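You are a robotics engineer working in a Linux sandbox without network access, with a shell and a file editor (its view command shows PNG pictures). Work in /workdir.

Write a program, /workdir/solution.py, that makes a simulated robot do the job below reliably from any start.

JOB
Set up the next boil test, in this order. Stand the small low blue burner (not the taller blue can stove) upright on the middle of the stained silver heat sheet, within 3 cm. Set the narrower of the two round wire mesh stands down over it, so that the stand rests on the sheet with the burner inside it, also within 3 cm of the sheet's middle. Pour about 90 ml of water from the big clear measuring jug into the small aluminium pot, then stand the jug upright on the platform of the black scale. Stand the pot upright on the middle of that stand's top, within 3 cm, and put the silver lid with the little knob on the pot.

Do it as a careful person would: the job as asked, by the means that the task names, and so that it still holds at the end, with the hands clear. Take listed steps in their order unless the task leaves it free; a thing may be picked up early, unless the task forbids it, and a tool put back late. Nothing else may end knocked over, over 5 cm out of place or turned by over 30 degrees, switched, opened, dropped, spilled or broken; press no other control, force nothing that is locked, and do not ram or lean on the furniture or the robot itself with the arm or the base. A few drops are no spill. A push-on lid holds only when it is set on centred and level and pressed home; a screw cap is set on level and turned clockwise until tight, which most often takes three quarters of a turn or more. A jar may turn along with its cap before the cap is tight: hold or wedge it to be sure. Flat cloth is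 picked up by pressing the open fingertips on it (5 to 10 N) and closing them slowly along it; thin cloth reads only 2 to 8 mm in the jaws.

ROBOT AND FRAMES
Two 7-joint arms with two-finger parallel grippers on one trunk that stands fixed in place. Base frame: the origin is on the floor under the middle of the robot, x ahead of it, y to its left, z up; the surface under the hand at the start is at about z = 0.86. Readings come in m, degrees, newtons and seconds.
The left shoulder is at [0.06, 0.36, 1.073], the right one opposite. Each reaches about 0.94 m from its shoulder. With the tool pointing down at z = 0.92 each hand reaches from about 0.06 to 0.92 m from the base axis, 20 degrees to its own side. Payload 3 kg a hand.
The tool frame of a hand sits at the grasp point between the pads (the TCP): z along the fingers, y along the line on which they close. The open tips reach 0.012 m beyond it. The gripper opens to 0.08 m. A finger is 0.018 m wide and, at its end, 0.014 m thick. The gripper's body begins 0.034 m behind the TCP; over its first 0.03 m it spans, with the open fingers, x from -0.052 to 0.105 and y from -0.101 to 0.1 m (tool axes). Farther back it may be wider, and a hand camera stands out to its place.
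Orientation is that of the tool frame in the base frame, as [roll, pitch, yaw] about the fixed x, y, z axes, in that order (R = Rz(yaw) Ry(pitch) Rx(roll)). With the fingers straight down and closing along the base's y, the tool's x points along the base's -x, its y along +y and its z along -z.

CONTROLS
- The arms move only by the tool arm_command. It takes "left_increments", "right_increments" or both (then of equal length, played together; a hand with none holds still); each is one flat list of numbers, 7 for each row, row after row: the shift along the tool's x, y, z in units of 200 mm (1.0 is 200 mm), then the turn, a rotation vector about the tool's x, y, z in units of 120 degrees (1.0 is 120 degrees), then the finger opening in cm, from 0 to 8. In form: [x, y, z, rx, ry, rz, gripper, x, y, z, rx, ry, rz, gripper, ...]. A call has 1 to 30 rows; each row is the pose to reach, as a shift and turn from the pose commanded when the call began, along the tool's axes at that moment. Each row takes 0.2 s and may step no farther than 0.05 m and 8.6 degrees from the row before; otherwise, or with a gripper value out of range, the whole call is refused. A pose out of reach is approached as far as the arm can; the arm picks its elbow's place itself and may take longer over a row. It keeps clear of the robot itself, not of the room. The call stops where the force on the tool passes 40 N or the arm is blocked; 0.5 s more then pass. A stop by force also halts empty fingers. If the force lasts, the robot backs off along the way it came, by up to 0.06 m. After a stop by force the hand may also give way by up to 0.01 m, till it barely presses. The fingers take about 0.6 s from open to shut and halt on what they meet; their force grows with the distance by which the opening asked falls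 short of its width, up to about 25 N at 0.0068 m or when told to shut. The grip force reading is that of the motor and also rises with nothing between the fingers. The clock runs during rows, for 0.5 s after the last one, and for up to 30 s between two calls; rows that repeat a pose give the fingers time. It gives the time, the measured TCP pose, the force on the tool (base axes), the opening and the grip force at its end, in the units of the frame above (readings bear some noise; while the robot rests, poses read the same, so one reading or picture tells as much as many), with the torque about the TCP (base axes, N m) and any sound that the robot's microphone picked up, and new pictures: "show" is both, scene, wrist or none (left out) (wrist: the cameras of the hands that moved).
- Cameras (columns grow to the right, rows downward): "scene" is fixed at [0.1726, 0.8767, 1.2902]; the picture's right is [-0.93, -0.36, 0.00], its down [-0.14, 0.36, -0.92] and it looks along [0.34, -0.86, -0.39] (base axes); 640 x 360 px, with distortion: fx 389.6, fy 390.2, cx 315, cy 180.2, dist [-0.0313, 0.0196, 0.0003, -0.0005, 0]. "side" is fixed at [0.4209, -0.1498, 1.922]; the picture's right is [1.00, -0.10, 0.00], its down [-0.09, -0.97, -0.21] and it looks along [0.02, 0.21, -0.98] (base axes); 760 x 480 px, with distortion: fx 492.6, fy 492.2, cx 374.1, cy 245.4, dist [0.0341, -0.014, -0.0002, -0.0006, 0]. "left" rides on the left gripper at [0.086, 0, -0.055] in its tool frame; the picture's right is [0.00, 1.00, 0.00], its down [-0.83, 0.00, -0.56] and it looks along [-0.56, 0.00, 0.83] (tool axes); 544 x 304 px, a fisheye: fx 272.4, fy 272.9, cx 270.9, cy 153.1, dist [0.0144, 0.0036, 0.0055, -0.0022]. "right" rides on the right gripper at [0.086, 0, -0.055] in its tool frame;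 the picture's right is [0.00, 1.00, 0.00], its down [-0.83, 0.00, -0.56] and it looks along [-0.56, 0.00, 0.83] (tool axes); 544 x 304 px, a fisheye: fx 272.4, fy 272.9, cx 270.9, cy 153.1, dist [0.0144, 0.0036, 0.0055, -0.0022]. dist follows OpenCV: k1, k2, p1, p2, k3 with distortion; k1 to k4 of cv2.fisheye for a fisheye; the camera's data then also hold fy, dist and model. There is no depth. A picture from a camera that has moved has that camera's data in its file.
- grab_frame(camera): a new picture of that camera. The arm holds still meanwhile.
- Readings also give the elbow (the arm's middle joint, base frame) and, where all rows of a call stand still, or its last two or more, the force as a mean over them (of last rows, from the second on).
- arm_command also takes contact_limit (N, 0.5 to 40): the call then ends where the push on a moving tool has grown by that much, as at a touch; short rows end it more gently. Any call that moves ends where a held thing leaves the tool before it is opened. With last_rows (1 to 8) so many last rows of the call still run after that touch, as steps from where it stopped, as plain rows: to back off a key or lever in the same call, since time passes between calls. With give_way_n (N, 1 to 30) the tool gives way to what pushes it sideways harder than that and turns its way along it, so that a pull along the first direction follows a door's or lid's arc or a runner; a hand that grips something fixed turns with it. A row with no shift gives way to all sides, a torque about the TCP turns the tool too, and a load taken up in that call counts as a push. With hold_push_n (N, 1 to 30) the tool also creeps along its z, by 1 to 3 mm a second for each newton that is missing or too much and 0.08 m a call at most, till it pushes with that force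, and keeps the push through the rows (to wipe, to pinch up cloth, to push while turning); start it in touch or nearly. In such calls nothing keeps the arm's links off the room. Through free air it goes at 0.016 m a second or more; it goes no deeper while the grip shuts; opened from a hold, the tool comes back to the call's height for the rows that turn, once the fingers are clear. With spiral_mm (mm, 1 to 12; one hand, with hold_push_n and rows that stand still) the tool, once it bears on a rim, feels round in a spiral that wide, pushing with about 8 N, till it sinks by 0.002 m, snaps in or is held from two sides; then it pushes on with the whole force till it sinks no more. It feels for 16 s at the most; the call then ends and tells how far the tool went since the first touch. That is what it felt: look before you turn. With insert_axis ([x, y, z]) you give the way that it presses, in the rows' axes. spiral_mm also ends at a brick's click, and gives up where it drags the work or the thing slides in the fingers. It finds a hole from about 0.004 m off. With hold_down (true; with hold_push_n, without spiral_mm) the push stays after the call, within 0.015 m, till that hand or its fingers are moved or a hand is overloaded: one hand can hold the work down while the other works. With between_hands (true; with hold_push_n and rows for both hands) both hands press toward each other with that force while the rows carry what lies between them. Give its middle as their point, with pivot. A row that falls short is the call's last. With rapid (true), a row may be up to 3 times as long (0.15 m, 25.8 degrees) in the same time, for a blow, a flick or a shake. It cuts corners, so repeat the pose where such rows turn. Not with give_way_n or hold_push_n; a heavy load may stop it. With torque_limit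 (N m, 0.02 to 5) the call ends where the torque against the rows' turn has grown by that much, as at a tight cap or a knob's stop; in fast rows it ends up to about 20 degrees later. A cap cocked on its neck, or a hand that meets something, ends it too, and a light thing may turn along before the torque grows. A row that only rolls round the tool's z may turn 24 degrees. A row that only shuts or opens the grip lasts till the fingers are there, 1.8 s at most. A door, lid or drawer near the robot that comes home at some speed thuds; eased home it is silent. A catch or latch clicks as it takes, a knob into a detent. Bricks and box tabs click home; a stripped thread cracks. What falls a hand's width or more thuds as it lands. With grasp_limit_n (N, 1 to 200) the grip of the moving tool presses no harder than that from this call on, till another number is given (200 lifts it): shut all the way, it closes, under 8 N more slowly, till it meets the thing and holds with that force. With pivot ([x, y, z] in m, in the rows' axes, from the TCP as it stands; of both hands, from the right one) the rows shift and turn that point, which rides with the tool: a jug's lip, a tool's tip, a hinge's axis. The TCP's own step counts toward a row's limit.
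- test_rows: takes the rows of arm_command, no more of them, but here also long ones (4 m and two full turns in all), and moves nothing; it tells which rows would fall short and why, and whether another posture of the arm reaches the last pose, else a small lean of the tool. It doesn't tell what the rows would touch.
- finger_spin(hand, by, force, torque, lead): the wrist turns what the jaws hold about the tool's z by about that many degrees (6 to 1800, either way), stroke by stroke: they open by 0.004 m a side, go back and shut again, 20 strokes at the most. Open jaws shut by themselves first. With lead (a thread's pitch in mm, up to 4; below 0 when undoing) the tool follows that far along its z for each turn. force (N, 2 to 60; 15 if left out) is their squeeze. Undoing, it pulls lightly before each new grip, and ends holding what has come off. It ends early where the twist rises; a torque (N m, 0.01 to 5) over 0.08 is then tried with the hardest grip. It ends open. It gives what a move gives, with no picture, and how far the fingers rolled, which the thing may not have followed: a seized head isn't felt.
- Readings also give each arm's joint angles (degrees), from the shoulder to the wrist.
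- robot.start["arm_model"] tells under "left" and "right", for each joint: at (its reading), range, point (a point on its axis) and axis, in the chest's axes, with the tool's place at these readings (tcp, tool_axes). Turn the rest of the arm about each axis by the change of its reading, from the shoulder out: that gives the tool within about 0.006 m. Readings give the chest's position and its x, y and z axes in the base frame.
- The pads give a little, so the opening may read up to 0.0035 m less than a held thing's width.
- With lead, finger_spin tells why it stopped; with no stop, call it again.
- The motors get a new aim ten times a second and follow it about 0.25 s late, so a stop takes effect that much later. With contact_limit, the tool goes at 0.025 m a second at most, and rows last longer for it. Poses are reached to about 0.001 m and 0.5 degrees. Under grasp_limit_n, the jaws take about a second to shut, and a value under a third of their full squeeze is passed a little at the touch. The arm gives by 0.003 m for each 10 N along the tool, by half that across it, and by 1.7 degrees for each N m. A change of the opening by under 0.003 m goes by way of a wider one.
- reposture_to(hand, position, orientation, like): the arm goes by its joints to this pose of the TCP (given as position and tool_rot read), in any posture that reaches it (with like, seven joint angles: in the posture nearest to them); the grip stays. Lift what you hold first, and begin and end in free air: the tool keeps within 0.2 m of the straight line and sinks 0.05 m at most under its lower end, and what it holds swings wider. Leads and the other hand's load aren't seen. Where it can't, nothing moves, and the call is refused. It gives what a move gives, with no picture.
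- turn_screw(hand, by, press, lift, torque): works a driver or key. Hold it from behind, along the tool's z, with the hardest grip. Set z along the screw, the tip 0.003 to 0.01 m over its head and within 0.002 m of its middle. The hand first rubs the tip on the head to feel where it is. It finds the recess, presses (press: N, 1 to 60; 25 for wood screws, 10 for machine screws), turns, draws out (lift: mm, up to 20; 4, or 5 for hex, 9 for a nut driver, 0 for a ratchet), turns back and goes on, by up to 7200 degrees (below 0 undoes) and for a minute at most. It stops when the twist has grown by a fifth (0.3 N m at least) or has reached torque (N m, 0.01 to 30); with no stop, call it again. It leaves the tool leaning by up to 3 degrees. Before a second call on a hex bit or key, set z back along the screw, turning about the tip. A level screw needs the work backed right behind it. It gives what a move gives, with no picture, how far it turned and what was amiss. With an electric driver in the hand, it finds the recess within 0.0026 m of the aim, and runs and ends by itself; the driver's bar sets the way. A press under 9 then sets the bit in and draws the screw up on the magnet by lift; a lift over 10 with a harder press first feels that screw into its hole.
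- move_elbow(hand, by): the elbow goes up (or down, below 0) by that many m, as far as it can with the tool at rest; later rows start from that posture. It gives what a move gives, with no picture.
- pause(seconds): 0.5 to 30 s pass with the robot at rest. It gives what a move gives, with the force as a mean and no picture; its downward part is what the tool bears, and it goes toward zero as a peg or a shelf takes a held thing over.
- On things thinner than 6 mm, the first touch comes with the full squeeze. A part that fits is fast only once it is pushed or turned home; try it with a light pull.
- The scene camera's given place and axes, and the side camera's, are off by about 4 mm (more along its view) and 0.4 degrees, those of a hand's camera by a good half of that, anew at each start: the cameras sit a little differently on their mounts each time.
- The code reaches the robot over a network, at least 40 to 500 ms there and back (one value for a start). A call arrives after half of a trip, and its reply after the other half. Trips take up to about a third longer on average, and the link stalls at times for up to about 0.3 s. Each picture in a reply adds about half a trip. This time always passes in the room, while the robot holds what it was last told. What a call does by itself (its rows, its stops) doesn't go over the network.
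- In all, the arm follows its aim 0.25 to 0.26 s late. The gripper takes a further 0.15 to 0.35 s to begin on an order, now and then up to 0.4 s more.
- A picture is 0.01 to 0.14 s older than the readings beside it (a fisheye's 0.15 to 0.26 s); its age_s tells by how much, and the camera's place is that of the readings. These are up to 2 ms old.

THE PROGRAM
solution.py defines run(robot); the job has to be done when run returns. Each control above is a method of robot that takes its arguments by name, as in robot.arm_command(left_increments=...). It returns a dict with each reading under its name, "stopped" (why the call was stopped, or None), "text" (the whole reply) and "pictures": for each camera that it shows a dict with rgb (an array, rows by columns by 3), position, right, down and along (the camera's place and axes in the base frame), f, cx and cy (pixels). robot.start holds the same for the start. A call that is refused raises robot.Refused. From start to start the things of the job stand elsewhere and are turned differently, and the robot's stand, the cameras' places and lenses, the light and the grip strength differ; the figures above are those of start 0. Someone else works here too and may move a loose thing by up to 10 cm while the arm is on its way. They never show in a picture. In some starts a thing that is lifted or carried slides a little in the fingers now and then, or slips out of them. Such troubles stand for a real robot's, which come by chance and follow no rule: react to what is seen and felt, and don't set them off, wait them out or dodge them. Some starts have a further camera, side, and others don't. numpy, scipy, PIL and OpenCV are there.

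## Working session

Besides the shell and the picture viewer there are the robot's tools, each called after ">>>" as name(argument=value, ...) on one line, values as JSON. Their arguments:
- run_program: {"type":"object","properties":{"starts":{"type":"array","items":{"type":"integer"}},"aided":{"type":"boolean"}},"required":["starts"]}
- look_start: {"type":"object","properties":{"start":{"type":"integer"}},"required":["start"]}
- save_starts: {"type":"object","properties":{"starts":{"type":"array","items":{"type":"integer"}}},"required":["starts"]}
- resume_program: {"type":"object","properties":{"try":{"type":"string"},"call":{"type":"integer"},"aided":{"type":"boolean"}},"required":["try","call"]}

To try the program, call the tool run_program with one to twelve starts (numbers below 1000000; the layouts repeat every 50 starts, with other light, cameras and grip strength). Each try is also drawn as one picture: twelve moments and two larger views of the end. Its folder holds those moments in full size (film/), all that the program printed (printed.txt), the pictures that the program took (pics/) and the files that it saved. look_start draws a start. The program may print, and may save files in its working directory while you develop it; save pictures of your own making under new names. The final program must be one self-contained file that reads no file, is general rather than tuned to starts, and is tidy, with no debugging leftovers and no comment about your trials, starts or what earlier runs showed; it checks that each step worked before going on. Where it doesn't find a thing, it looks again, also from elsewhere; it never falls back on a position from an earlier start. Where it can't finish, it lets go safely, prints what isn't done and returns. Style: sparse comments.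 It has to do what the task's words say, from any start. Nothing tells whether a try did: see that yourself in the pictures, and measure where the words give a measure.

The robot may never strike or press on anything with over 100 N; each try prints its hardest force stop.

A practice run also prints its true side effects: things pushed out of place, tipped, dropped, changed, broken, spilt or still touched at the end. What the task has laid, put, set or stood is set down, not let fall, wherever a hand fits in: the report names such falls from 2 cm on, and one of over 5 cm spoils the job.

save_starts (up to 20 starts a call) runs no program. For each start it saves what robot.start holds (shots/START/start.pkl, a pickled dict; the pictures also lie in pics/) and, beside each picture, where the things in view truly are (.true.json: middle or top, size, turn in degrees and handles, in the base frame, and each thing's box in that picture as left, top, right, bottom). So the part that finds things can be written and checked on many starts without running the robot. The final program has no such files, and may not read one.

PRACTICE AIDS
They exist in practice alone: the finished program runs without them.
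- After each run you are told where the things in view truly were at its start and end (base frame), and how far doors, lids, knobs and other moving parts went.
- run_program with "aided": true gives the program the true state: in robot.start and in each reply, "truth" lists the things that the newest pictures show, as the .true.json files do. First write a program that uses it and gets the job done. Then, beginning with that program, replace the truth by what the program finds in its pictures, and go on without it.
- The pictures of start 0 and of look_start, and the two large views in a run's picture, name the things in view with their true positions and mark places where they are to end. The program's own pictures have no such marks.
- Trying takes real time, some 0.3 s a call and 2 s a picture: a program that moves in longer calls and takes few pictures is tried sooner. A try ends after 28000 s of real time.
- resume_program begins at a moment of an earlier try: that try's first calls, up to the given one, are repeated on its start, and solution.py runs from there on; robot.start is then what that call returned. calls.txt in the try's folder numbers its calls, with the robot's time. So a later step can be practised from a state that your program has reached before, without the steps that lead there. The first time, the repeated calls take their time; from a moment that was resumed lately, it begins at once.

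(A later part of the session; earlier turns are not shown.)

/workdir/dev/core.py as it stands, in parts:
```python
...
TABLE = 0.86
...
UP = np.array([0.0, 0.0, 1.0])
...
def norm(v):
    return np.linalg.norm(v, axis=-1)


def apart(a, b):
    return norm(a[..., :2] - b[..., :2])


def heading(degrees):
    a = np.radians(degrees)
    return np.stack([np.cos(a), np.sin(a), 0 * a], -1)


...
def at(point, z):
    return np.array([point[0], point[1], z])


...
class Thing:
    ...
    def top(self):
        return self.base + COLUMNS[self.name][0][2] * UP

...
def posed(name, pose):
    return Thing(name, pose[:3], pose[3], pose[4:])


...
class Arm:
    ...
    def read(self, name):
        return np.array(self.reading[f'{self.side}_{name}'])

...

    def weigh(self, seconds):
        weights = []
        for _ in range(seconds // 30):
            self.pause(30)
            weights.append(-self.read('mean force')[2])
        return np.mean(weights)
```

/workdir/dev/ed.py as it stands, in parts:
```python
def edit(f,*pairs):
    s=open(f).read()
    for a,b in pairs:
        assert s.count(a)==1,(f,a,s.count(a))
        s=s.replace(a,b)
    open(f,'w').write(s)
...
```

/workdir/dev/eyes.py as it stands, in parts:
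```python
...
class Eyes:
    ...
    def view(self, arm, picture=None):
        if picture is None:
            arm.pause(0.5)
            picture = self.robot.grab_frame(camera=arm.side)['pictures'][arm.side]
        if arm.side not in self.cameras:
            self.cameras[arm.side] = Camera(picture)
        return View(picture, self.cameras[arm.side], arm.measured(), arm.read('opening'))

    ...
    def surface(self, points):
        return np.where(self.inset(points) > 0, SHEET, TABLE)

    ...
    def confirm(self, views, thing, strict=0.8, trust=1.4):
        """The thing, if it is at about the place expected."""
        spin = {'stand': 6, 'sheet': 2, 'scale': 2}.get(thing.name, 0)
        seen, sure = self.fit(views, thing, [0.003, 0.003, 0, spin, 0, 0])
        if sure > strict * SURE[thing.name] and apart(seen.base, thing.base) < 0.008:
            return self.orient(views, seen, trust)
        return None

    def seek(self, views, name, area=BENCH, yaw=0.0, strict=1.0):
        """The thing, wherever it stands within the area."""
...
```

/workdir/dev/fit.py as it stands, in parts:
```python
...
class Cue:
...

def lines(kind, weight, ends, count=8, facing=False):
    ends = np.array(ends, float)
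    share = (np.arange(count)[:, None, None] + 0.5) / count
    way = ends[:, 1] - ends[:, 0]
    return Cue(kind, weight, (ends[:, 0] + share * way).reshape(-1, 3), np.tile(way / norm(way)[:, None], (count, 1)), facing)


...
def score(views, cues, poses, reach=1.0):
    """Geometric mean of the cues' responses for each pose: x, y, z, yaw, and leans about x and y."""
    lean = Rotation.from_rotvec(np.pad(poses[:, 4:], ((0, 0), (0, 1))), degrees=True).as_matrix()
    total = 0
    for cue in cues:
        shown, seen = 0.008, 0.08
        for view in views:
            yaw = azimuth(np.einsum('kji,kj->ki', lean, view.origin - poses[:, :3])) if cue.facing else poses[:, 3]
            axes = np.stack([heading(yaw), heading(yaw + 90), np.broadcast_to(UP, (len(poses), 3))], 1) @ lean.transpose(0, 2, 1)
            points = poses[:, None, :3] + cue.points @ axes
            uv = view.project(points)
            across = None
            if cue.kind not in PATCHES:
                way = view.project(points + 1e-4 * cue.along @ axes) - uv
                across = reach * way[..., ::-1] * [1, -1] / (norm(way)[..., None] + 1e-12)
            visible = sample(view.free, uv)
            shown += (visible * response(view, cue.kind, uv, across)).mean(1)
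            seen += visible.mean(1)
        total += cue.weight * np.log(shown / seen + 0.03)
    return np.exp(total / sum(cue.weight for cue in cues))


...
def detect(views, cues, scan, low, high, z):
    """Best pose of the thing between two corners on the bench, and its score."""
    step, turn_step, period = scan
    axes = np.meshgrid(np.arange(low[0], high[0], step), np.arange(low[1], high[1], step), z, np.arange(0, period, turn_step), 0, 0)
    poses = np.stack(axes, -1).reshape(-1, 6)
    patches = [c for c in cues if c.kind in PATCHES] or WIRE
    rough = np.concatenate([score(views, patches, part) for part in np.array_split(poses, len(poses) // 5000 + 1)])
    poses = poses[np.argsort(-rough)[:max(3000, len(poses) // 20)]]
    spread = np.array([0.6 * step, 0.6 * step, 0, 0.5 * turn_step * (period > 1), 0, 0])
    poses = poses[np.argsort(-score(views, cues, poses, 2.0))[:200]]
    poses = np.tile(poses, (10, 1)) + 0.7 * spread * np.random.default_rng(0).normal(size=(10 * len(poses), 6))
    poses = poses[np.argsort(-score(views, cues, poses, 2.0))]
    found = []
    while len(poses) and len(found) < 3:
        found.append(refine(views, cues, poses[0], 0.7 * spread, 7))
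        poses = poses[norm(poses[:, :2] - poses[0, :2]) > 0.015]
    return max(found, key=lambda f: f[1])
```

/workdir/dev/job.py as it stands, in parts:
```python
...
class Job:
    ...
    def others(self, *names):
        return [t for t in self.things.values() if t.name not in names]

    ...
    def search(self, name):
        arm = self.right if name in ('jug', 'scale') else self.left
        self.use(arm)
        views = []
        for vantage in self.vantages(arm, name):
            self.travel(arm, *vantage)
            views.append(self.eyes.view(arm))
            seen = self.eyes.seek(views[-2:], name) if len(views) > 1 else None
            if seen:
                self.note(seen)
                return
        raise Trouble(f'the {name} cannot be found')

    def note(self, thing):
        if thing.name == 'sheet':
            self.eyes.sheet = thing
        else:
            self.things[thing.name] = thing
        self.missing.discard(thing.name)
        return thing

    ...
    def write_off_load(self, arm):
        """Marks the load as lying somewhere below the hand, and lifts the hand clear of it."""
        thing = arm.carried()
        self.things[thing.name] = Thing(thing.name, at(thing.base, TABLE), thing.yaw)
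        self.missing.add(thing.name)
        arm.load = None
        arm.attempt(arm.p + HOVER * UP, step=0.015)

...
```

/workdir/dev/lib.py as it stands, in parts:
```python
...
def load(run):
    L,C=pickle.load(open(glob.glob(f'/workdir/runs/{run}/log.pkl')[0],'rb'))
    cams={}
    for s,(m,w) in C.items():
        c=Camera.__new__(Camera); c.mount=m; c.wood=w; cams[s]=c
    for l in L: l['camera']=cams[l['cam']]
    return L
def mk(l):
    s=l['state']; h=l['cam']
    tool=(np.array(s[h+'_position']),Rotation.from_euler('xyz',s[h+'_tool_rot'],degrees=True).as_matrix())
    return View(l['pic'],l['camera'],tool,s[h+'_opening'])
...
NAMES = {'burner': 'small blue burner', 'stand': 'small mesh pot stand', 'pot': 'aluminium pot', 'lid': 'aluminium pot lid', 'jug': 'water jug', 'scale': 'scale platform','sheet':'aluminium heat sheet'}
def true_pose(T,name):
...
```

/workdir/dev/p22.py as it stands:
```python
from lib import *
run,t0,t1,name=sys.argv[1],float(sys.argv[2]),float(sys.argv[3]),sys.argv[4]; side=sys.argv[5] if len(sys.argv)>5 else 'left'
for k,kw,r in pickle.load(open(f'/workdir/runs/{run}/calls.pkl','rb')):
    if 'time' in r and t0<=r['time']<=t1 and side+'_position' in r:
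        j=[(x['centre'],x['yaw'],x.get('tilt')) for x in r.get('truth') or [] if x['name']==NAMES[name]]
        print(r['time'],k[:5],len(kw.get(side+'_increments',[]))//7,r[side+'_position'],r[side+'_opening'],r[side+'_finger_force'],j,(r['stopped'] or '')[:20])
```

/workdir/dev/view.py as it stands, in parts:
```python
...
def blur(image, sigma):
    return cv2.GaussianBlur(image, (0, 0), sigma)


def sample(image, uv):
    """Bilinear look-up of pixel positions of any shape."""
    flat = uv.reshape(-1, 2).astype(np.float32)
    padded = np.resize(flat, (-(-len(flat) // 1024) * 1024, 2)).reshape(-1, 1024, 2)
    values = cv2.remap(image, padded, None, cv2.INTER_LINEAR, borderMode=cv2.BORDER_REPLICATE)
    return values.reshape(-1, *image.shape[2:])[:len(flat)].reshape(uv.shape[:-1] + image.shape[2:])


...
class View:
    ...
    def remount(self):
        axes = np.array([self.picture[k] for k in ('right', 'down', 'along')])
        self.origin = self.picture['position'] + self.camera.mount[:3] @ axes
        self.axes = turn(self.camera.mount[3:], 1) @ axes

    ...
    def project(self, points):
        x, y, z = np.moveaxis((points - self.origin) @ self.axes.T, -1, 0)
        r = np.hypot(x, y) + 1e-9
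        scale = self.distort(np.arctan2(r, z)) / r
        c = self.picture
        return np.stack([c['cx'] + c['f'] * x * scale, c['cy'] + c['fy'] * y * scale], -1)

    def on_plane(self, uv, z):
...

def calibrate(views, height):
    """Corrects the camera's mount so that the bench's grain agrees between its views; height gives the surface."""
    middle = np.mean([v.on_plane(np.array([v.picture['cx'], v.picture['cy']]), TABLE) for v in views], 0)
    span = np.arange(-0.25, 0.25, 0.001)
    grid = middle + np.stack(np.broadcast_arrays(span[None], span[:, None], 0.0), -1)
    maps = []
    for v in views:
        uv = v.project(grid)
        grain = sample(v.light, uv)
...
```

```bash
cd /workdir/runs && grep -H "PUSH" 0*/dbg.txt | cut -c1-230 | head -30; grep -il "click" 0*/calls.txt 0*/dbg.txt 0*/printed.txt 2>/dev/null | head; ls 024_start32/film 024_start32/pics | head -40
```

```text
018_start20/dbg.txt:907/1886 PUSH 2 [0.6366, 0.1786, 0.9785] [-0.8, 0.3, 2.4] [([0.636, 0.183, 0.88], 0), ([0.642, 0.179, 0.928], 0), ([0.636, 0.179, 0.966], 2)]
018_start20/dbg.txt:909/1891 PUSH 8 [0.6367, 0.1781, 0.9782] [-0.5, -0.2, 6.9] [([0.636, 0.183, 0.88], 0), ([0.642, 0.179, 0.927], 0), ([0.636, 0.178, 0.965], 2)]
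018_start20/dbg.txt:911/1895 PUSH 1 [0.6367, 0.178, 0.9785] [0.1, 0.3, 0.7] [([0.636, 0.183, 0.88], 0), ([0.642, 0.179, 0.928], 0), ([0.636, 0.178, 0.966], 2)]
018_start26/dbg.txt:1237/2540 PUSH 2 [0.6354, 0.1782, 0.9767] [-1.1, 0.0, 2.6] [([0.635, 0.18, 0.88], 0), ([0.639, 0.178, 0.927], 0), ([0.634, 0.178, 0.966], 3)]
018_start26/dbg.txt:1239/2544 PUSH 8 [0.6359, 0.1778, 0.9763] [-0.4, 0.4, 8.1] [([0.635, 0.18, 0.88], 0), ([0.639, 0.177, 0.927], 0), ([0.634, 0.177, 0.965], 3)]
018_start26/dbg.txt:1241/2548 PUSH 1 [0.6357, 0.1774, 0.9768] [0.1, 0.0, 0.1] [([0.635, 0.18, 0.88], 0), ([0.639, 0.177, 0.928], 0), ([0.634, 0.177, 0.966], 2)]
018_start5/dbg.txt:736/1489 PUSH 2 [0.6323, 0.2273, 0.9771] [-0.3, -0.2, 1.8] [([0.634, 0.23, 0.88], 0), ([0.636, 0.224, 0.927], 0), ([0.632, 0.227, 0.966], 2)]
018_start5/dbg.txt:738/1493 PUSH 8 [0.6326, 0.2268, 0.9764] [0.2, 0.2, 8.0] [([0.634, 0.23, 0.88], 0), ([0.636, 0.223, 0.927], 0), ([0.632, 0.227, 0.965], 2)]
018_start5/dbg.txt:740/1497 PUSH 1 [0.6321, 0.2268, 0.9767] [-0.2, -0.1, 0.5] [([0.634, 0.23, 0.88], 0), ([0.636, 0.223, 0.928], 0), ([0.632, 0.227, 0.966], 2)]
021_start26/dbg.txt:750/1927 PUSH 2 [0.6348, 0.1778, 0.9781] [-0.3, -0.2, 1.4] [([0.635, 0.178, 0.88], 0), ([0.639, 0.178, 0.928], 0), ([0.634, 0.178, 0.966], 3)]
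021_start31/dbg.txt:796/2809 PUSH 2 [0.6331, 0.1792, 0.9782] [0.5, 0.2, 2.7] [([0.633, 0.18, 0.88], 0), ([0.639, 0.18, 0.927], 0), ([0.633, 0.179, 0.966], 3)]
021_start35/dbg.txt:664/1642 PUSH 2 [0.7361, 0.2282, 0.9789] [1.0, -0.1, 2.5] [([0.733, 0.228, 0.88], 0), ([0.74, 0.231, 0.928], 0), ([0.735, 0.228, 0.966], 2)]
021_start8/dbg.txt:594/1467 PUSH 2 [0.6886, 0.2275, 0.9783] [-0.4, -0.3, 3.2] [([0.685, 0.231, 0.88], 0), ([0.691, 0.227, 0.927], 0), ([0.686, 0.227, 0.966], 2)]
022_start10/dbg.txt:596/1448 PUSH 2 [0.636, 0.1765, 0.9766] [-0.6, -0.1, 2.5] [([0.634, 0.18, 0.88], 0), ([0.641, 0.176, 0.927], 0), ([0.636, 0.177, 0.966], 0)]
022_start11/dbg.txt:619/1382 PUSH 2 [0.6877, 0.229, 0.9771] [0.5, 0.4, 0.7] [([0.683, 0.228, 0.88], 0), ([0.692, 0.229, 0.928], 0), ([0.686, 0.229, 0.966], 3)]
022_start12/dbg.txt:682/1487 PUSH 2 [0.6831, 0.1762, 0.9791] [0.2, 0.2, 2.0] [([0.686, 0.179, 0.88], 0), ([0.688, 0.176, 0.927], 0), ([0.683, 0.176, 0.966], 2)]
022_start31/dbg.txt:684/1632 PUSH 2 [0.6323, 0.1784, 0.9782] [-0.7, -0.6, 1.9] [([0.632, 0.181, 0.88], 0), ([0.637, 0.179, 0.927], 0), ([0.632, 0.179, 0.966], 3)]
022_start4/dbg.txt:704/1685 PUSH 2 [0.7384, 0.1789, 0.9785] [0.1, -0.6, 2.3] [([0.735, 0.182, 0.88], 0), ([0.741, 0.174, 0.927], 0), ([0.737, 0.179, 0.966], 3)]
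022_start6/dbg.txt:574/1376 PUSH 2 [0.6774, 0.1263, 0.9781] [-0.9, -0.5, 1.4] [([0.677, 0.129, 0.88], 0), ([0.682, 0.127, 0.927], 0), ([0.677, 0.126, 0.966], 3)]
022_start7/dbg.txt:636/1445 PUSH 2 [0.7354, 0.1324, 0.9782] [0.7, 0.2, 1.3] [([0.735, 0.132, 0.88], 0), ([0.74, 0.132, 0.928], 0), ([0.735, 0.132, 0.966], 3)]
022_start9/dbg.txt:618/1483 PUSH 2 [0.6354, 0.1257, 0.9768] [-1.1, -0.8, 3.0] [([0.637, 0.129, 0.88], 0), ([0.641, 0.126, 0.927], 0), ([0.636, 0.126, 0.966], 3)]
023_start13/dbg.txt:641/1315 PUSH 2 [0.6853, 0.1263, 0.9787] [0.2, 0.4, 1.4] [([0.685, 0.129, 0.88], 0), ([0.689, 0.127, 0.927], 0), ([0.684, 0.126, 0.966], 3)]
023_start16/dbg.txt:585/1219 PUSH 2 [0.6843, 0.1778, 0.9786] [0.8, -0.3, 1.6] [([0.685, 0.179, 0.88], 0), ([0.689, 0.174, 0.928], 0), ([0.684, 0.178, 0.966], 1)]
023_start17/dbg.txt:746/1472 PUSH 2 [0.7365, 0.1272, 0.9763] [0.5, -1.5, 2.1] [([0.738, 0.131, 0.88], 0), ([0.739, 0.123, 0.927], 0), ([0.737, 0.127, 0.966], 3)]
023_start18/dbg.txt:723/1457 PUSH 2 [0.739, 0.1774, 0.9793] [-0.3, 0.5, 1.7] [([0.736, 0.18, 0.88], 0), ([0.741, 0.172, 0.927], 0), ([0.738, 0.177, 0.966], 3)]
023_start19/dbg.txt:591/1579 PUSH 2 [0.6845, 0.1286, 0.9776] [-0.1, -0.2, 3.0] [([0.684, 0.131, 0.88], 0), ([0.689, 0.129, 0.927], 0), ([0.684, 0.129, 0.966], 1)]
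023_start25/dbg.txt:586/1204 PUSH 2 [0.739, 0.2319, 0.9778] [0.7, -0.7, 1.9] [([0.734, 0.229, 0.88], 0), ([0.743, 0.232, 0.928], 0), ([0.737, 0.232, 0.966], 2)]
023_start27/dbg.txt:659/1294 PUSH 2 [0.6832, 0.2319, 0.9799] [0.9, -0.4, 2.8] [([0.684, 0.228, 0.88], 0), ([0.689, 0.233, 0.927], 0), ([0.683, 0.232, 0.966], 2)]
023_start81/dbg.txt:659/1364 PUSH 2 [0.6345, 0.1768, 0.9782] [0.2, 0.4, 0.8] [([0.634, 0.177, 0.88], 0), ([0.638, 0.178, 0.928], 0), ([0.633, 0.178, 0.966], 2)]
024_start28/dbg.txt:610/1642 PUSH 2 [0.7372, 0.2291, 0.978] [-0.5, -0.6, 2.0] [([0.734, 0.228, 0.88], 0), ([0.742, 0.23, 0.927], 0), ([0.737, 0.23, 0.966], 4)]
024_start32/film:
00_0s.png
01_37s.png
02_91s.png
03_109s.png
04_128s.png
05_164s.png
06_196s.png
07_272s.png
08_353s.png
09_454s.png
10_569s.png
11_650s.png

024_start32/pics:
000_left.json
000_left.png
000_right.json
000_right.png
000_scene.json
000_scene.png
000_side.json
000_side.png
004_left.json
004_left.png
007_right.json
007_right.png
012_right.json
012_right.png
016_right.json
016_right.png
021_left.json
021_left.png
025_left.json
025_left.png
029_left.json
029_left.png
032_left.json
032_left.png
040_left.json
```

```bash
cd /workdir/dev && python3 p22.py 024_start32 625 660 lid | cut -c1-170;  python3 p22.py 024_start37 635 670 lid | cut -c1-170; cat lib.py; python3 - <<'E'
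import json,glob
f=sorted(glob.glob('/workdir/shots/0/pics/*true.json'))
print(f)
for t in json.load(open(f[0])):
    if 'pot' in t['name']: print(t)
E
```

```text
625.3 pause 0 [0.7071, 0.2147, 0.9993] 0.0145 13.4 [([0.707, 0.215, 0.988], 103.0, 0)] 
627.9 arm_c 5 [0.6862, 0.1776, 0.9928] 0.0145 14.0 [([0.686, 0.177, 0.981], 103.0, 0)] 
629.0 pause 0 [0.6864, 0.1779, 0.9928] 0.0145 13.8 [([0.686, 0.178, 0.981], 103.0, 0)] 
631.1 arm_c 3 [0.686, 0.1769, 0.9889] 0.0145 13.4 [([0.686, 0.177, 0.977], 103.0, 0)] 
632.3 arm_c 3 [0.6867, 0.178, 0.9888] 0.0145 14.1 [([0.686, 0.178, 0.977], 103.0, 0)] 
634.2 arm_c 11 [0.6864, 0.1773, 0.9789] 0.0145 13.8 [([0.686, 0.177, 0.967], 103.0, 1)] stopped in row 6 (le
640.8 arm_c 30 [0.6864, 0.1779, 0.9779] 0.0144 13.6 [([0.686, 0.178, 0.967], 102.0, 4)] 
643.2 arm_c 6 [0.6856, 0.1771, 0.9779] 0.0398 0.0 [([0.686, 0.178, 0.967], 103.0, 4)] 
645.4 arm_c 8 [0.6856, 0.1774, 1.0427] 0.0398 0.0 [([0.686, 0.178, 0.967], 103.0, 4)] 
646.5 pause 0 [0.6856, 0.1776, 1.0427] 0.0398 0.1 [([0.686, 0.178, 0.967], 103.0, 4)] 
650.4 arm_c 15 [0.3586, 0.4181, 1.1595] 0.0398 0.1 [([0.686, 0.178, 0.967], 103.0, 4)] 
638.8 arm_c 18 [0.7019, 0.2665, 1.002] 0.0147 13.3 [([0.701, 0.266, 0.989], 58.0, 0)] 
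640.0 pause 0 [0.7019, 0.2667, 1.0021] 0.0147 13.6 [([0.701, 0.266, 0.989], 58.0, 0)] 
642.8 arm_c 5 [0.6843, 0.229, 0.9946] 0.0147 12.9 [([0.684, 0.228, 0.981], 58.0, 0)] 
644.0 pause 0 [0.6843, 0.2289, 0.9941] 0.0147 12.9 [([0.683, 0.228, 0.981], 58.0, 0)] 
646.2 arm_c 3 [0.6847, 0.2298, 0.9896] 0.0147 12.8 [([0.684, 0.229, 0.976], 58.0, 0)] 
648.3 arm_c 11 [0.6847, 0.2287, 0.979] 0.0147 13.0 [([0.684, 0.228, 0.966], 58.0, 0)] stopped in row 7 (le
655.0 arm_c 30 [0.6844, 0.2292, 0.9788] 0.0147 13.1 [([0.684, 0.229, 0.966], 58.0, 1)] 
657.3 arm_c 6 [0.6843, 0.2292, 0.9788] 0.0395 0.0 [([0.683, 0.229, 0.966], 58.0, 0)] 
659.6 arm_c 8 [0.6838, 0.2293, 1.0427] 0.0395 0.1 [([0.683, 0.229, 0.966], 58.0, 0)] 
660.8 pause 0 [0.6839, 0.2293, 1.0426] 0.0395 0.0 [([0.683, 0.229, 0.966], 58.0, 0)] 
664.8 arm_c 14 [0.3586, 0.42, 1.1593] 0.0395 0.1 [([0.683, 0.229, 0.966], 58.0, 0)] 
import sys, pickle, glob, os
_D='/workdir/dev/'
for _f in ('core.py','view.py','fit.py','eyes.py','job.py'):
    exec(compile(open(_D+_f).read(),_f,'exec'))
from mont import mont
def load(run):
    L,C=pickle.load(open(glob.glob(f'/workdir/runs/{run}/log.pkl')[0],'rb'))
    cams={}
    for s,(m,w) in C.items():
        c=Camera.__new__(Camera); c.mount=m; c.wood=w; cams[s]=c
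    for l in L: l['camera']=cams[l['cam']]
    return L
def mk(l):
    s=l['state']; h=l['cam']
    tool=(np.array(s[h+'_position']),Rotation.from_euler('xyz',s[h+'_tool_rot'],degrees=True).as_matrix())
    return View(l['pic'],l['camera'],tool,s[h+'_opening'])
def zoom(v,centre,half_px=80,k=4,curves=(),img=None,txt=''):
    c=v.project(np.asarray(centre)); x0=int(c[0]-half_px); y0=int(c[1]-half_px)
    M=np.array([[k,0,-k*x0],[0,k,-k*y0]],float)
    im=cv2.warpAffine(v.picture['rgb'][...,::-1].copy() if img is None else img,M,(int(2*half_px*k),int(2*half_px*k)),flags=cv2.INTER_CUBIC)
    cols=[(0,255,0),(0,0,255),(255,255,0),(0,255,255),(255,0,255),(255,128,0)]
    for i,P in enumerate(curves):
        for p in (v.project(P)-[x0,y0])*k: cv2.circle(im,(int(round(p[0])),int(round(p[1]))),1,cols[i%6],-1)
    cv2.putText(im,txt,(3,12),0,0.45,(0,255,255))
    return im
NAMES = {'burner': 'small blue burner', 'stand': 'small mesh pot stand', 'pot': 'aluminium pot', 'lid': 'aluminium pot lid', 'jug': 'water jug', 'scale': 'scale platform','sheet':'aluminium heat sheet'}
def true_pose(T,name):
    t=T[NAMES[name]]
    if name=='scale': return np.array([*t['top'],t['yaw']+90,0,0])
    if name=='sheet': return np.array([t['centre'][0]+0.001,t['centre'][1]+0.0055,SHEET,t['yaw']+90,0,0])
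    hh={'burner':0.011,'lid':0.0105,'pot':0.0293,'stand':0.0183,'jug':0.0723}[name]
    b=at(t['centre'],t['centre'][2]-hh); yaw=t['yaw']
    for z in (TABLE,SHEET,PLATFORM):
        if abs(b[2]-z)<0.0009: b[2]=z
    if name=='jug': b=b-0.0145*heading(yaw)
    if name=='pot': b=b-0.0051*heading(yaw+90)-0.0018*heading(yaw); yaw+=125
    return np.array([*b,yaw,0,0])
def model_pts(v,cues,pose):
    out=[]
    lean=turn([pose[4],pose[5],0],1)
    for c in cues:
        if c.kind in PATCHES: continue
        yaw=azimuth(lean.T@(v.origin-pose[:3])) if c.facing else pose[3]
        out.append(pose[:3]+c.points@(lean@turn(UP,yaw)).T)
    return out
def bgr(l): return l['pic']['rgb'][...,::-1].copy()
np.set_printoptions(precision=2,suppress=True,linewidth=200)
['/workdir/shots/0/pics/000_left.true.json', '/workdir/shots/0/pics/000_right.true.json', '/workdir/shots/0/pics/000_scene.true.json', '/workdir/shots/0/pics/000_side.true.json']Traceback (most recent call last):
  File "<stdin>", line 5, in <module>
TypeError: string indices must be integers, not 'str'
```

```bash
cd /workdir/dev && python3 - <<'E'
import json,glob
f=sorted(glob.glob('/workdir/shots/0/pics/*true.json'))
d=json.load(open(f[3])); print(d.keys())
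for k,v in d.items():
    if isinstance(v,list):
        for t in v:
            if isinstance(t,dict) and ('pot' in t['name'] or 'lid' in t['name']): print(t)
    else: print(k,str(v)[:600])
E
cat > p23.py <<'E'
from lib import *
for d in sorted(glob.glob('/workdir/runs/02[1-9]*')):
    try: C=pickle.load(open(d+'/calls.pkl','rb'))
    except Exception: continue
    idx=[i for i,(k,kw,r) in enumerate(C) if kw.get('hold_push_n')]
    if not idx: continue
    i=idx[-1]; out=[]
    for j in (i-1,i,i+1,i+2):
        T={t['name']:t for t in C[j][2].get('truth') or []}
        if NAMES['lid'] not in T or NAMES['pot'] not in T: out.append('-'); continue
        l=T[NAMES['lid']]; p=true_pose(T,'pot')
        out.append(f"{(np.array(l['centre'])-p[:3])*1000} t{l.get('tilt')}")
    print(d[-11:],*out,sep=' | ')
E
python3 p23.py
```

```text
dict_keys(['time_s', 'things'])
time_s 0.0
{'name': 'small mesh pot stand', 'centre': [0.739, 0.218, 0.88], 'size': [0.071, 0.056, 0.037], 'yaw': -62.0, 'tilt': 0, 'foot_top_z': [0.862, 0.898], 'box': [484, 152, 517, 187]}
{'name': 'aluminium pot', 'centre': [0.711, 0.113, 0.891], 'size': [0.068, 0.078, 0.059], 'yaw': -90.0, 'tilt': 0, 'foot_top_z': [0.862, 0.92], 'box': [475, 196, 513, 232]}
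{'name': 'small mesh pot stand top', 'top': [0.739, 0.218, 0.898], 'size': [0.07, 0.07], 'yaw': -90.0}
{'name': 'aluminium pot lid', 'centre': [0.382, 0.411, 0.87], 'size': [0.067, 0.067, 0.021], 'yaw': 106.0, 'tilt': 0, 'foot_top_z': [0.86, 0.881], 'box': [319, 94, 348, 121]}
{'name': 'kit bin lid', 'centre': [0.938, -0.075, 1.023], 'handles': [[0.889, -0.075, 1.023]], 'moves': 'turns', 'axis': [0.0, 1.0, 0.0], 'pivot': [0.995, -0.075, 1.022], 'now': -0.0, 'shut_open': [0.0, 110.0], 'box': [624, 247, 690, 324]}
021_start26 | [-2.9 -0.8 68.3] t2 | [ 0.13 -1.71 67.3 ] t3 | [ 0.13 -2.71 67.3 ] t3 | [ 0.13 -2.71 67.3 ] t3
021_start31 | [-0.9 -0.8 68.3] t2 | [-0.9 -2.8 68.3] t3 | [-0.9 -2.8 67.3] t3 | [-0.9 -2.8 67.3] t3
021_start35 | [-0.68  0.99 70.3 ] t3 | [ 0.28 -1.82 67.3 ] t2 | [ 0.28 -1.82 67.3 ] t3 | [ 0.28 -1.82 67.3 ] t3
/021_start8 | [-1.9  0.2 68.3] t0 | [ 0.1 -1.8 68.3] t2 | [ 0.1 -1.8 67.3] t2 | [ 0.1 -1.8 67.3] t2
022_start10 | [ 0.1 -0.8 68.3] t0 | [ 0.13 -0.71 68.3 ] t0 | [ 0.13 -1.71 67.3 ] t1 | [ 0.13 -1.71 67.3 ] t1
022_start11 | [-0.9 -0.8 68.3] t3 | [-0.9 -1.8 67.3] t3 | [-0.9 -1.8 67.3] t3 | [-0.9 -1.8 67.3] t3
022_start12 | [-0.9 -1.8 68.3] t4 | [ 0.1 -1.8 68.3] t2 | [ 0.1 -1.8 67.3] t2 | [ 0.1 -1.8 67.3] t2
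022_start31 | [-0.9 -0.8 68.3] t4 | [ 0.13 -1.71 68.3 ] t3 | [ 0.13 -1.71 67.3 ] t3 | [ 0.13 -1.71 67.3 ] t3
/022_start4 | [-1.1  -1.06 67.3 ] t4 | [-2.1  -0.06 68.3 ] t3 | [-2.1  -1.06 67.3 ] t3 | [-2.1  -1.06 67.3 ] t3
/022_start6 | [-0.9 -0.8 68.3] t1 | [ 0.13 -2.71 68.3 ] t3 | [ 0.13 -2.71 67.3 ] t3 | [ 0.13 -2.71 67.3 ] t3
/022_start7 | [-1.9 -0.8 68.3] t1 | [ 0.13 -1.71 67.3 ] t3 | [ 0.13 -1.71 67.3 ] t3 | [ 0.13 -1.71 67.3 ] t3
/022_start9 | [-1.9  0.2 68.3] t2 | [ 0.07 -1.89 68.3 ] t3 | [ 0.07 -1.89 67.3 ] t3 | [ 0.07 -1.89 67.3 ] t3
023_start13 | [-1.9 -0.8 68.3] t1 | [ 0.13 -2.71 68.3 ] t3 | [ 0.13 -2.71 67.3 ] t2 | [ 0.13 -2.71 67.3 ] t2
023_start16 | [-1.85 -0.4  70.3 ] t2 | [-1.85 -0.4  67.3 ] t1 | [-1.85 -1.4  67.3 ] t1 | [-1.85 -1.4  67.3 ] t1
023_start17 | [-1.48  0.62 68.3 ] t2 | [-1.48 -1.38 68.3 ] t3 | [-1.48 -0.38 67.3 ] t3 | [-1.48 -0.38 67.3 ] t3
023_start18 | [-2.48  2.62 68.3 ] t2 | [-2.48 -0.38 68.3 ] t3 | [-2.48 -0.38 67.3 ] t3 | [-2.48 -0.38 67.3 ] t3
023_start19 | [-1.08 -0.24 68.3 ] t1 | [-0.08 -2.24 68.3 ] t1 | [-0.08 -1.24 67.3 ] t1 | [-0.08 -1.24 67.3 ] t1
023_start25 | [-0.93 -0.89 68.3 ] t0 | [-0.93 -1.89 67.3 ] t2 | [ 0.07 -1.89 67.3 ] t2 | [ 0.07 -1.89 67.3 ] t2
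023_start27 | [-0.62 -0.51 68.3 ] t1 | [-0.62 -1.51 68.3 ] t2 | [-0.62 -1.51 67.3 ] t2 | [-0.62 -1.51 67.3 ] t2
023_start81 | [-1.74  0.74 68.3 ] t1 | [ 0.24 -1.35 67.3 ] t2 | [ 0.24 -2.35 67.3 ] t3 | [ 0.24 -2.35 67.3 ] t3
024_start28 | [ 0.24 -1.35 68.3 ] t1 | [ 0.26 -1.26 68.3 ] t4 | [ 0.26 -1.26 67.3 ] t3 | [ 0.26 -1.26 67.3 ] t3
024_start29 | [-1.9  0.2 68.3] t1 | [ 0.1 -1.8 68.3] t3 | [ 0.1 -1.8 67.3] t3 | [ 0.1 -1.8 67.3] t3
024_start30 | [-0.9 -0.8 68.3] t3 | [ 0.13 -1.71 67.3 ] t3 | [ 0.13 -1.71 67.3 ] t3 | [ 0.13 -1.71 67.3 ] t3
024_start32 | [-1.76 -1.35 68.3 ] t1 | [-0.74 -1.26 69.3 ] t4 | [-0.74 -1.26 68.3 ] t4 | [-0.74 -1.26 68.3 ] t4
024_start33 | [-0.9 -1.8 67.3] t0 | [ 0.07 -1.89 68.3 ] t1 | [ 0.07 -1.89 67.3 ] t1 | [ 0.07 -1.89 67.3 ] t1
024_start36 | [-1.9  0.2 68.3] t1 | [ 0.1 -1.8 68.3] t3 | [ 0.1 -1.8 67.3] t3 | [ 0.1 -1.8 67.3] t3
024_start37 | [ 0.13 -1.71 67.3 ] t0 | [ 0.13 -1.71 68.3 ] t1 | [-0.87 -1.71 67.3 ] t0 | [-0.87 -1.71 67.3 ] t0
024_start39 | [-0.9  1.2 68.3] t0 | [ 0.13 -2.71 67.3 ] t1 | [ 0.13 -2.71 67.3 ] t1 | [ 0.13 -2.71 67.3 ] t1
```

```bash
cd /workdir/dev && cat ed.py && awk 'length>120 {print FILENAME": "FNR": "length}' core.py view.py fit.py eyes.py job.py
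```

```text
def edit(f,*pairs):
    s=open(f).read()
    for a,b in pairs:
        assert s.count(a)==1,(f,a,s.count(a))
        s=s.replace(a,b)
    open(f,'w').write(s)
def cut(f,a,b,new):
    s=open(f).read(); i=s.index(a); j=s.index(b,i); open(f,'w').write(s[:i]+new+s[j:])
view.py: 100: 128
view.py: 108: 138
fit.py: 25: 126
fit.py: 127: 129
fit.py: 165: 132
```

```bash
cd /workdir/dev && cp view.py old/view_024.py && cp fit.py old/fit_024.py && cp core.py old/core_024.py && python3 - <<'E'
from ed import *
s=open('view.py').read()
i=s.index('def calibrate(')
s=s[:i]+'''def grain_map(view, grid):
    """The bench's grain as seen from straight above, and where the view shows it well."""
    uv = view.project(grid)
    grain = sample(view.light, uv)
    grain = blur(grain, 1.2) - blur(grain, 5)
    grain /= np.sqrt(blur(grain ** 2, 10)) + 0.004
    usable = (sample(view.free, uv) > 0.99) & (norm(grid - view.origin) < 1.7 * (view.origin[2] - TABLE))
    return np.clip(128 + 40 * grain, 0, 255).astype(np.uint8), cv2.erode(usable.astype(np.uint8), np.ones((21, 21)))


def matches(first, second, usable):
    """Places in two maps that show the same speck."""
    def patch(image, place):
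        return cv2.getRectSubPix(image, (25, 25), place.tolist())

    a = cv2.goodFeaturesToTrack(first, 300, 0.05, 10, mask=usable, blockSize=13)
    if a is None:
        return np.zeros((2, 0, 2))
    a, b = a[:, 0], cv2.calcOpticalFlowPyrLK(first, second, a, None, winSize=(25, 25), maxLevel=1)[0][:, 0]
    alike = [cv2.matchTemplate(patch(first, p), patch(second, q), cv2.TM_CCOEFF_NORMED)[0, 0] for p, q in zip(a, b)]
    keep = (np.array(alike) > 0.75) & (norm(a - b) < 12)
    return a[keep], b[keep]


def calibrate(views, height):
    """Corrects the camera's mount so that the bench's grain agrees between its views; height gives the surface."""
    middle = np.mean([v.on_plane(np.array([v.picture['cx'], v.picture['cy']]), TABLE) for v in views], 0)
    span = np.arange(-0.25, 0.25, 0.001)
    grid = middle + np.stack(np.broadcast_arrays(span[None], span[:, None], 0.0), -1)
    maps, usable = zip(*(grain_map(v, grid) for v in views))
    pairs = []
    for i, j in zip(*np.triu_indices(len(views), 1)):
        a, b = (grid[0, 0] + np.pad(0.001 * places, ((0, 0), (0, 1)))
                for places in matches(maps[i], maps[j], usable[i] & usable[j]))
        pairs.append((views[i], views[i].project(a), views[j], views[j].project(b), height(a)))
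    doubt = np.repeat([0.002, 0.25], 3)

    def misfit(mount):
        views[0].camera.mount = mount
        for v in views:
            v.remount()
        gaps = [(v.on_plane(p, z) - w.on_plane(q, z))[:, :2].ravel() / 0.0005 for v, p, w, q, z in pairs]
        return np.concatenate([*gaps, mount / doubt])

    mount = np.zeros(6)
    for scale in (4, 0.7):
        mount = least_squares(misfit, mount, loss='cauchy', f_scale=scale, x_scale=doubt).x
    misfit(mount)
'''
open('view.py','w').write(s)
edit('fit.py',
("""    return Cue(kind, weight, (ends[:, 0] + share * way).reshape(-1, 3), np.tile(way / norm(way)[:, None], (count, 1)), facing)
""","""    return Cue(kind, weight, (ends[:, 0] + share * way).reshape(-1, 3), np.tile(way / norm(way)[:, None], (count, 1)))
"""),
("def lines(kind, weight, ends, count=8, facing=False):","def lines(kind, weight, ends, count=8):"),
("""            axes = np.stack([heading(yaw), heading(yaw + 90), np.broadcast_to(UP, (len(poses), 3))], 1) @ lean.transpose(0, 2, 1)
""","""            upright = np.stack([heading(yaw), heading(yaw + 90), np.broadcast_to(UP, (len(poses), 3))], 1)
            axes = upright @ lean.transpose(0, 2, 1)
"""),
("""    axes = np.meshgrid(np.arange(low[0], high[0], step), np.arange(low[1], high[1], step), z, np.arange(0, period, turn_step), 0, 0)
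    poses = np.stack(axes, -1).reshape(-1, 6)
""","""    xs, ys = (np.arange(low[k], high[k], step) for k in (0, 1))
    poses = np.stack(np.meshgrid(xs, ys, z, np.arange(0, period, turn_step), 0, 0), -1).reshape(-1, 6)
"""))
edit('core.py',
("""    def weigh(self, seconds):
        weights = []
""","""    def weigh(self, seconds):
        \"\"\"What the hand bears; only a long mean of the force resolves a few millilitres.\"\"\"
        weights = []
"""))
edit('job.py',
("""            views.append(self.eyes.view(arm))
            seen = self.eyes.seek(views[-2:], name) if len(views) > 1 else None
            if seen:
                self.note(seen)
                return
""","""            views.append(self.eyes.view(arm))
            if len(views) > 1:
                seen = name in self.things and self.eyes.confirm(views[-2:], self.things[name], strict=1, trust=1)
                seen = seen or self.eyes.seek(views[-2:], name)
                if seen:
                    self.note(seen)
                    return
"""),
("""        self.things[thing.name] = Thing(thing.name, at(thing.base, TABLE), thing.yaw)
""","""        tops = [t.top[2] for t in self.others('burner') if apart(t.base, thing.base) < 0.015]
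        below = max([*self.eyes.surface([thing.base]), *tops])
        self.things[thing.name] = Thing(thing.name, at(thing.base, below), thing.yaw)
"""),
("Marks the load as lying somewhere below the hand","Marks the load as lost somewhere below the hand"))
E
grep -n "facing" fit.py; cat > p24.py <<'E'
from lib import *
import lib
for run in ('024_start28','024_start32','023_start16'):
    L=load(run)
    for cam in ('left','right'):
        ls=[l for l in L if l['cam']==cam and ('survey' in l['tag'] or 'genexpr' in l['tag'])]
        old=ls[0]['camera'].mount.copy(); ls[0]['camera'].mount=np.zeros(6)
        vs=[mk(l) for l in ls]
        e=Eyes(None); e.sheet=posed('sheet',true_pose(ls[0]['truth'],'sheet'))
        calibrate(vs,e.surface)
        k=np.repeat([1000,1],3)
        print(run,cam,len(vs),old*k,vs[0].camera.mount*k)
a,b=(np.pad(0.001*p,((0,0),(0,1))) for p in matches(np.zeros((50,50),np.uint8),np.zeros((50,50),np.uint8),np.ones((50,50),np.uint8)))
print(vs[0].project(a).shape,e.surface(a).shape,(vs[0].on_plane(vs[0].project(a),e.surface(a))).shape)
E
python3 p24.py
```

```text
11:    facing: bool = False
126:            yaw = azimuth(np.einsum('kji,kj->ki', lean, view.origin - poses[:, :3])) if cue.facing else poses[:, 3]
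024_start28 left 4 [-0.64  0.32 -0.03 -0.13 -0.18  0.14] [-0.64  0.32 -0.03 -0.13 -0.18  0.14]
024_start28 right 4 [ 2.2   2.1   5.88 -0.07  0.1  -0.2 ] [ 2.2   2.1   5.88 -0.07  0.1  -0.2 ]
024_start32 left 4 [-1.07 -0.27  3.81  0.12 -0.27 -0.05] [-1.08 -0.27  3.81  0.12 -0.27 -0.05]
024_start32 right 4 [ 0.45  0.31  2.66  0.08 -0.    0.09] [ 0.45  0.31  2.66  0.08 -0.    0.09]
023_start16 left 4 [ 1.14  0.71  3.52  0.   -0.07 -0.02] [ 1.14  0.71  3.52  0.   -0.07 -0.02]
023_start16 right 4 [ 1.37  3.51 -0.83  0.12 -0.1  -0.15] [ 1.37  3.51 -0.83  0.12 -0.1  -0.15]
(0, 2) (0,) (0, 3)
```

```bash
cd /workdir/dev && ./mk.sh aid.py && awk 'length>120 {print FILENAME": "FNR": "length}' core.py view.py fit.py eyes.py job.py
```

```text
1311 ../solution.py
```

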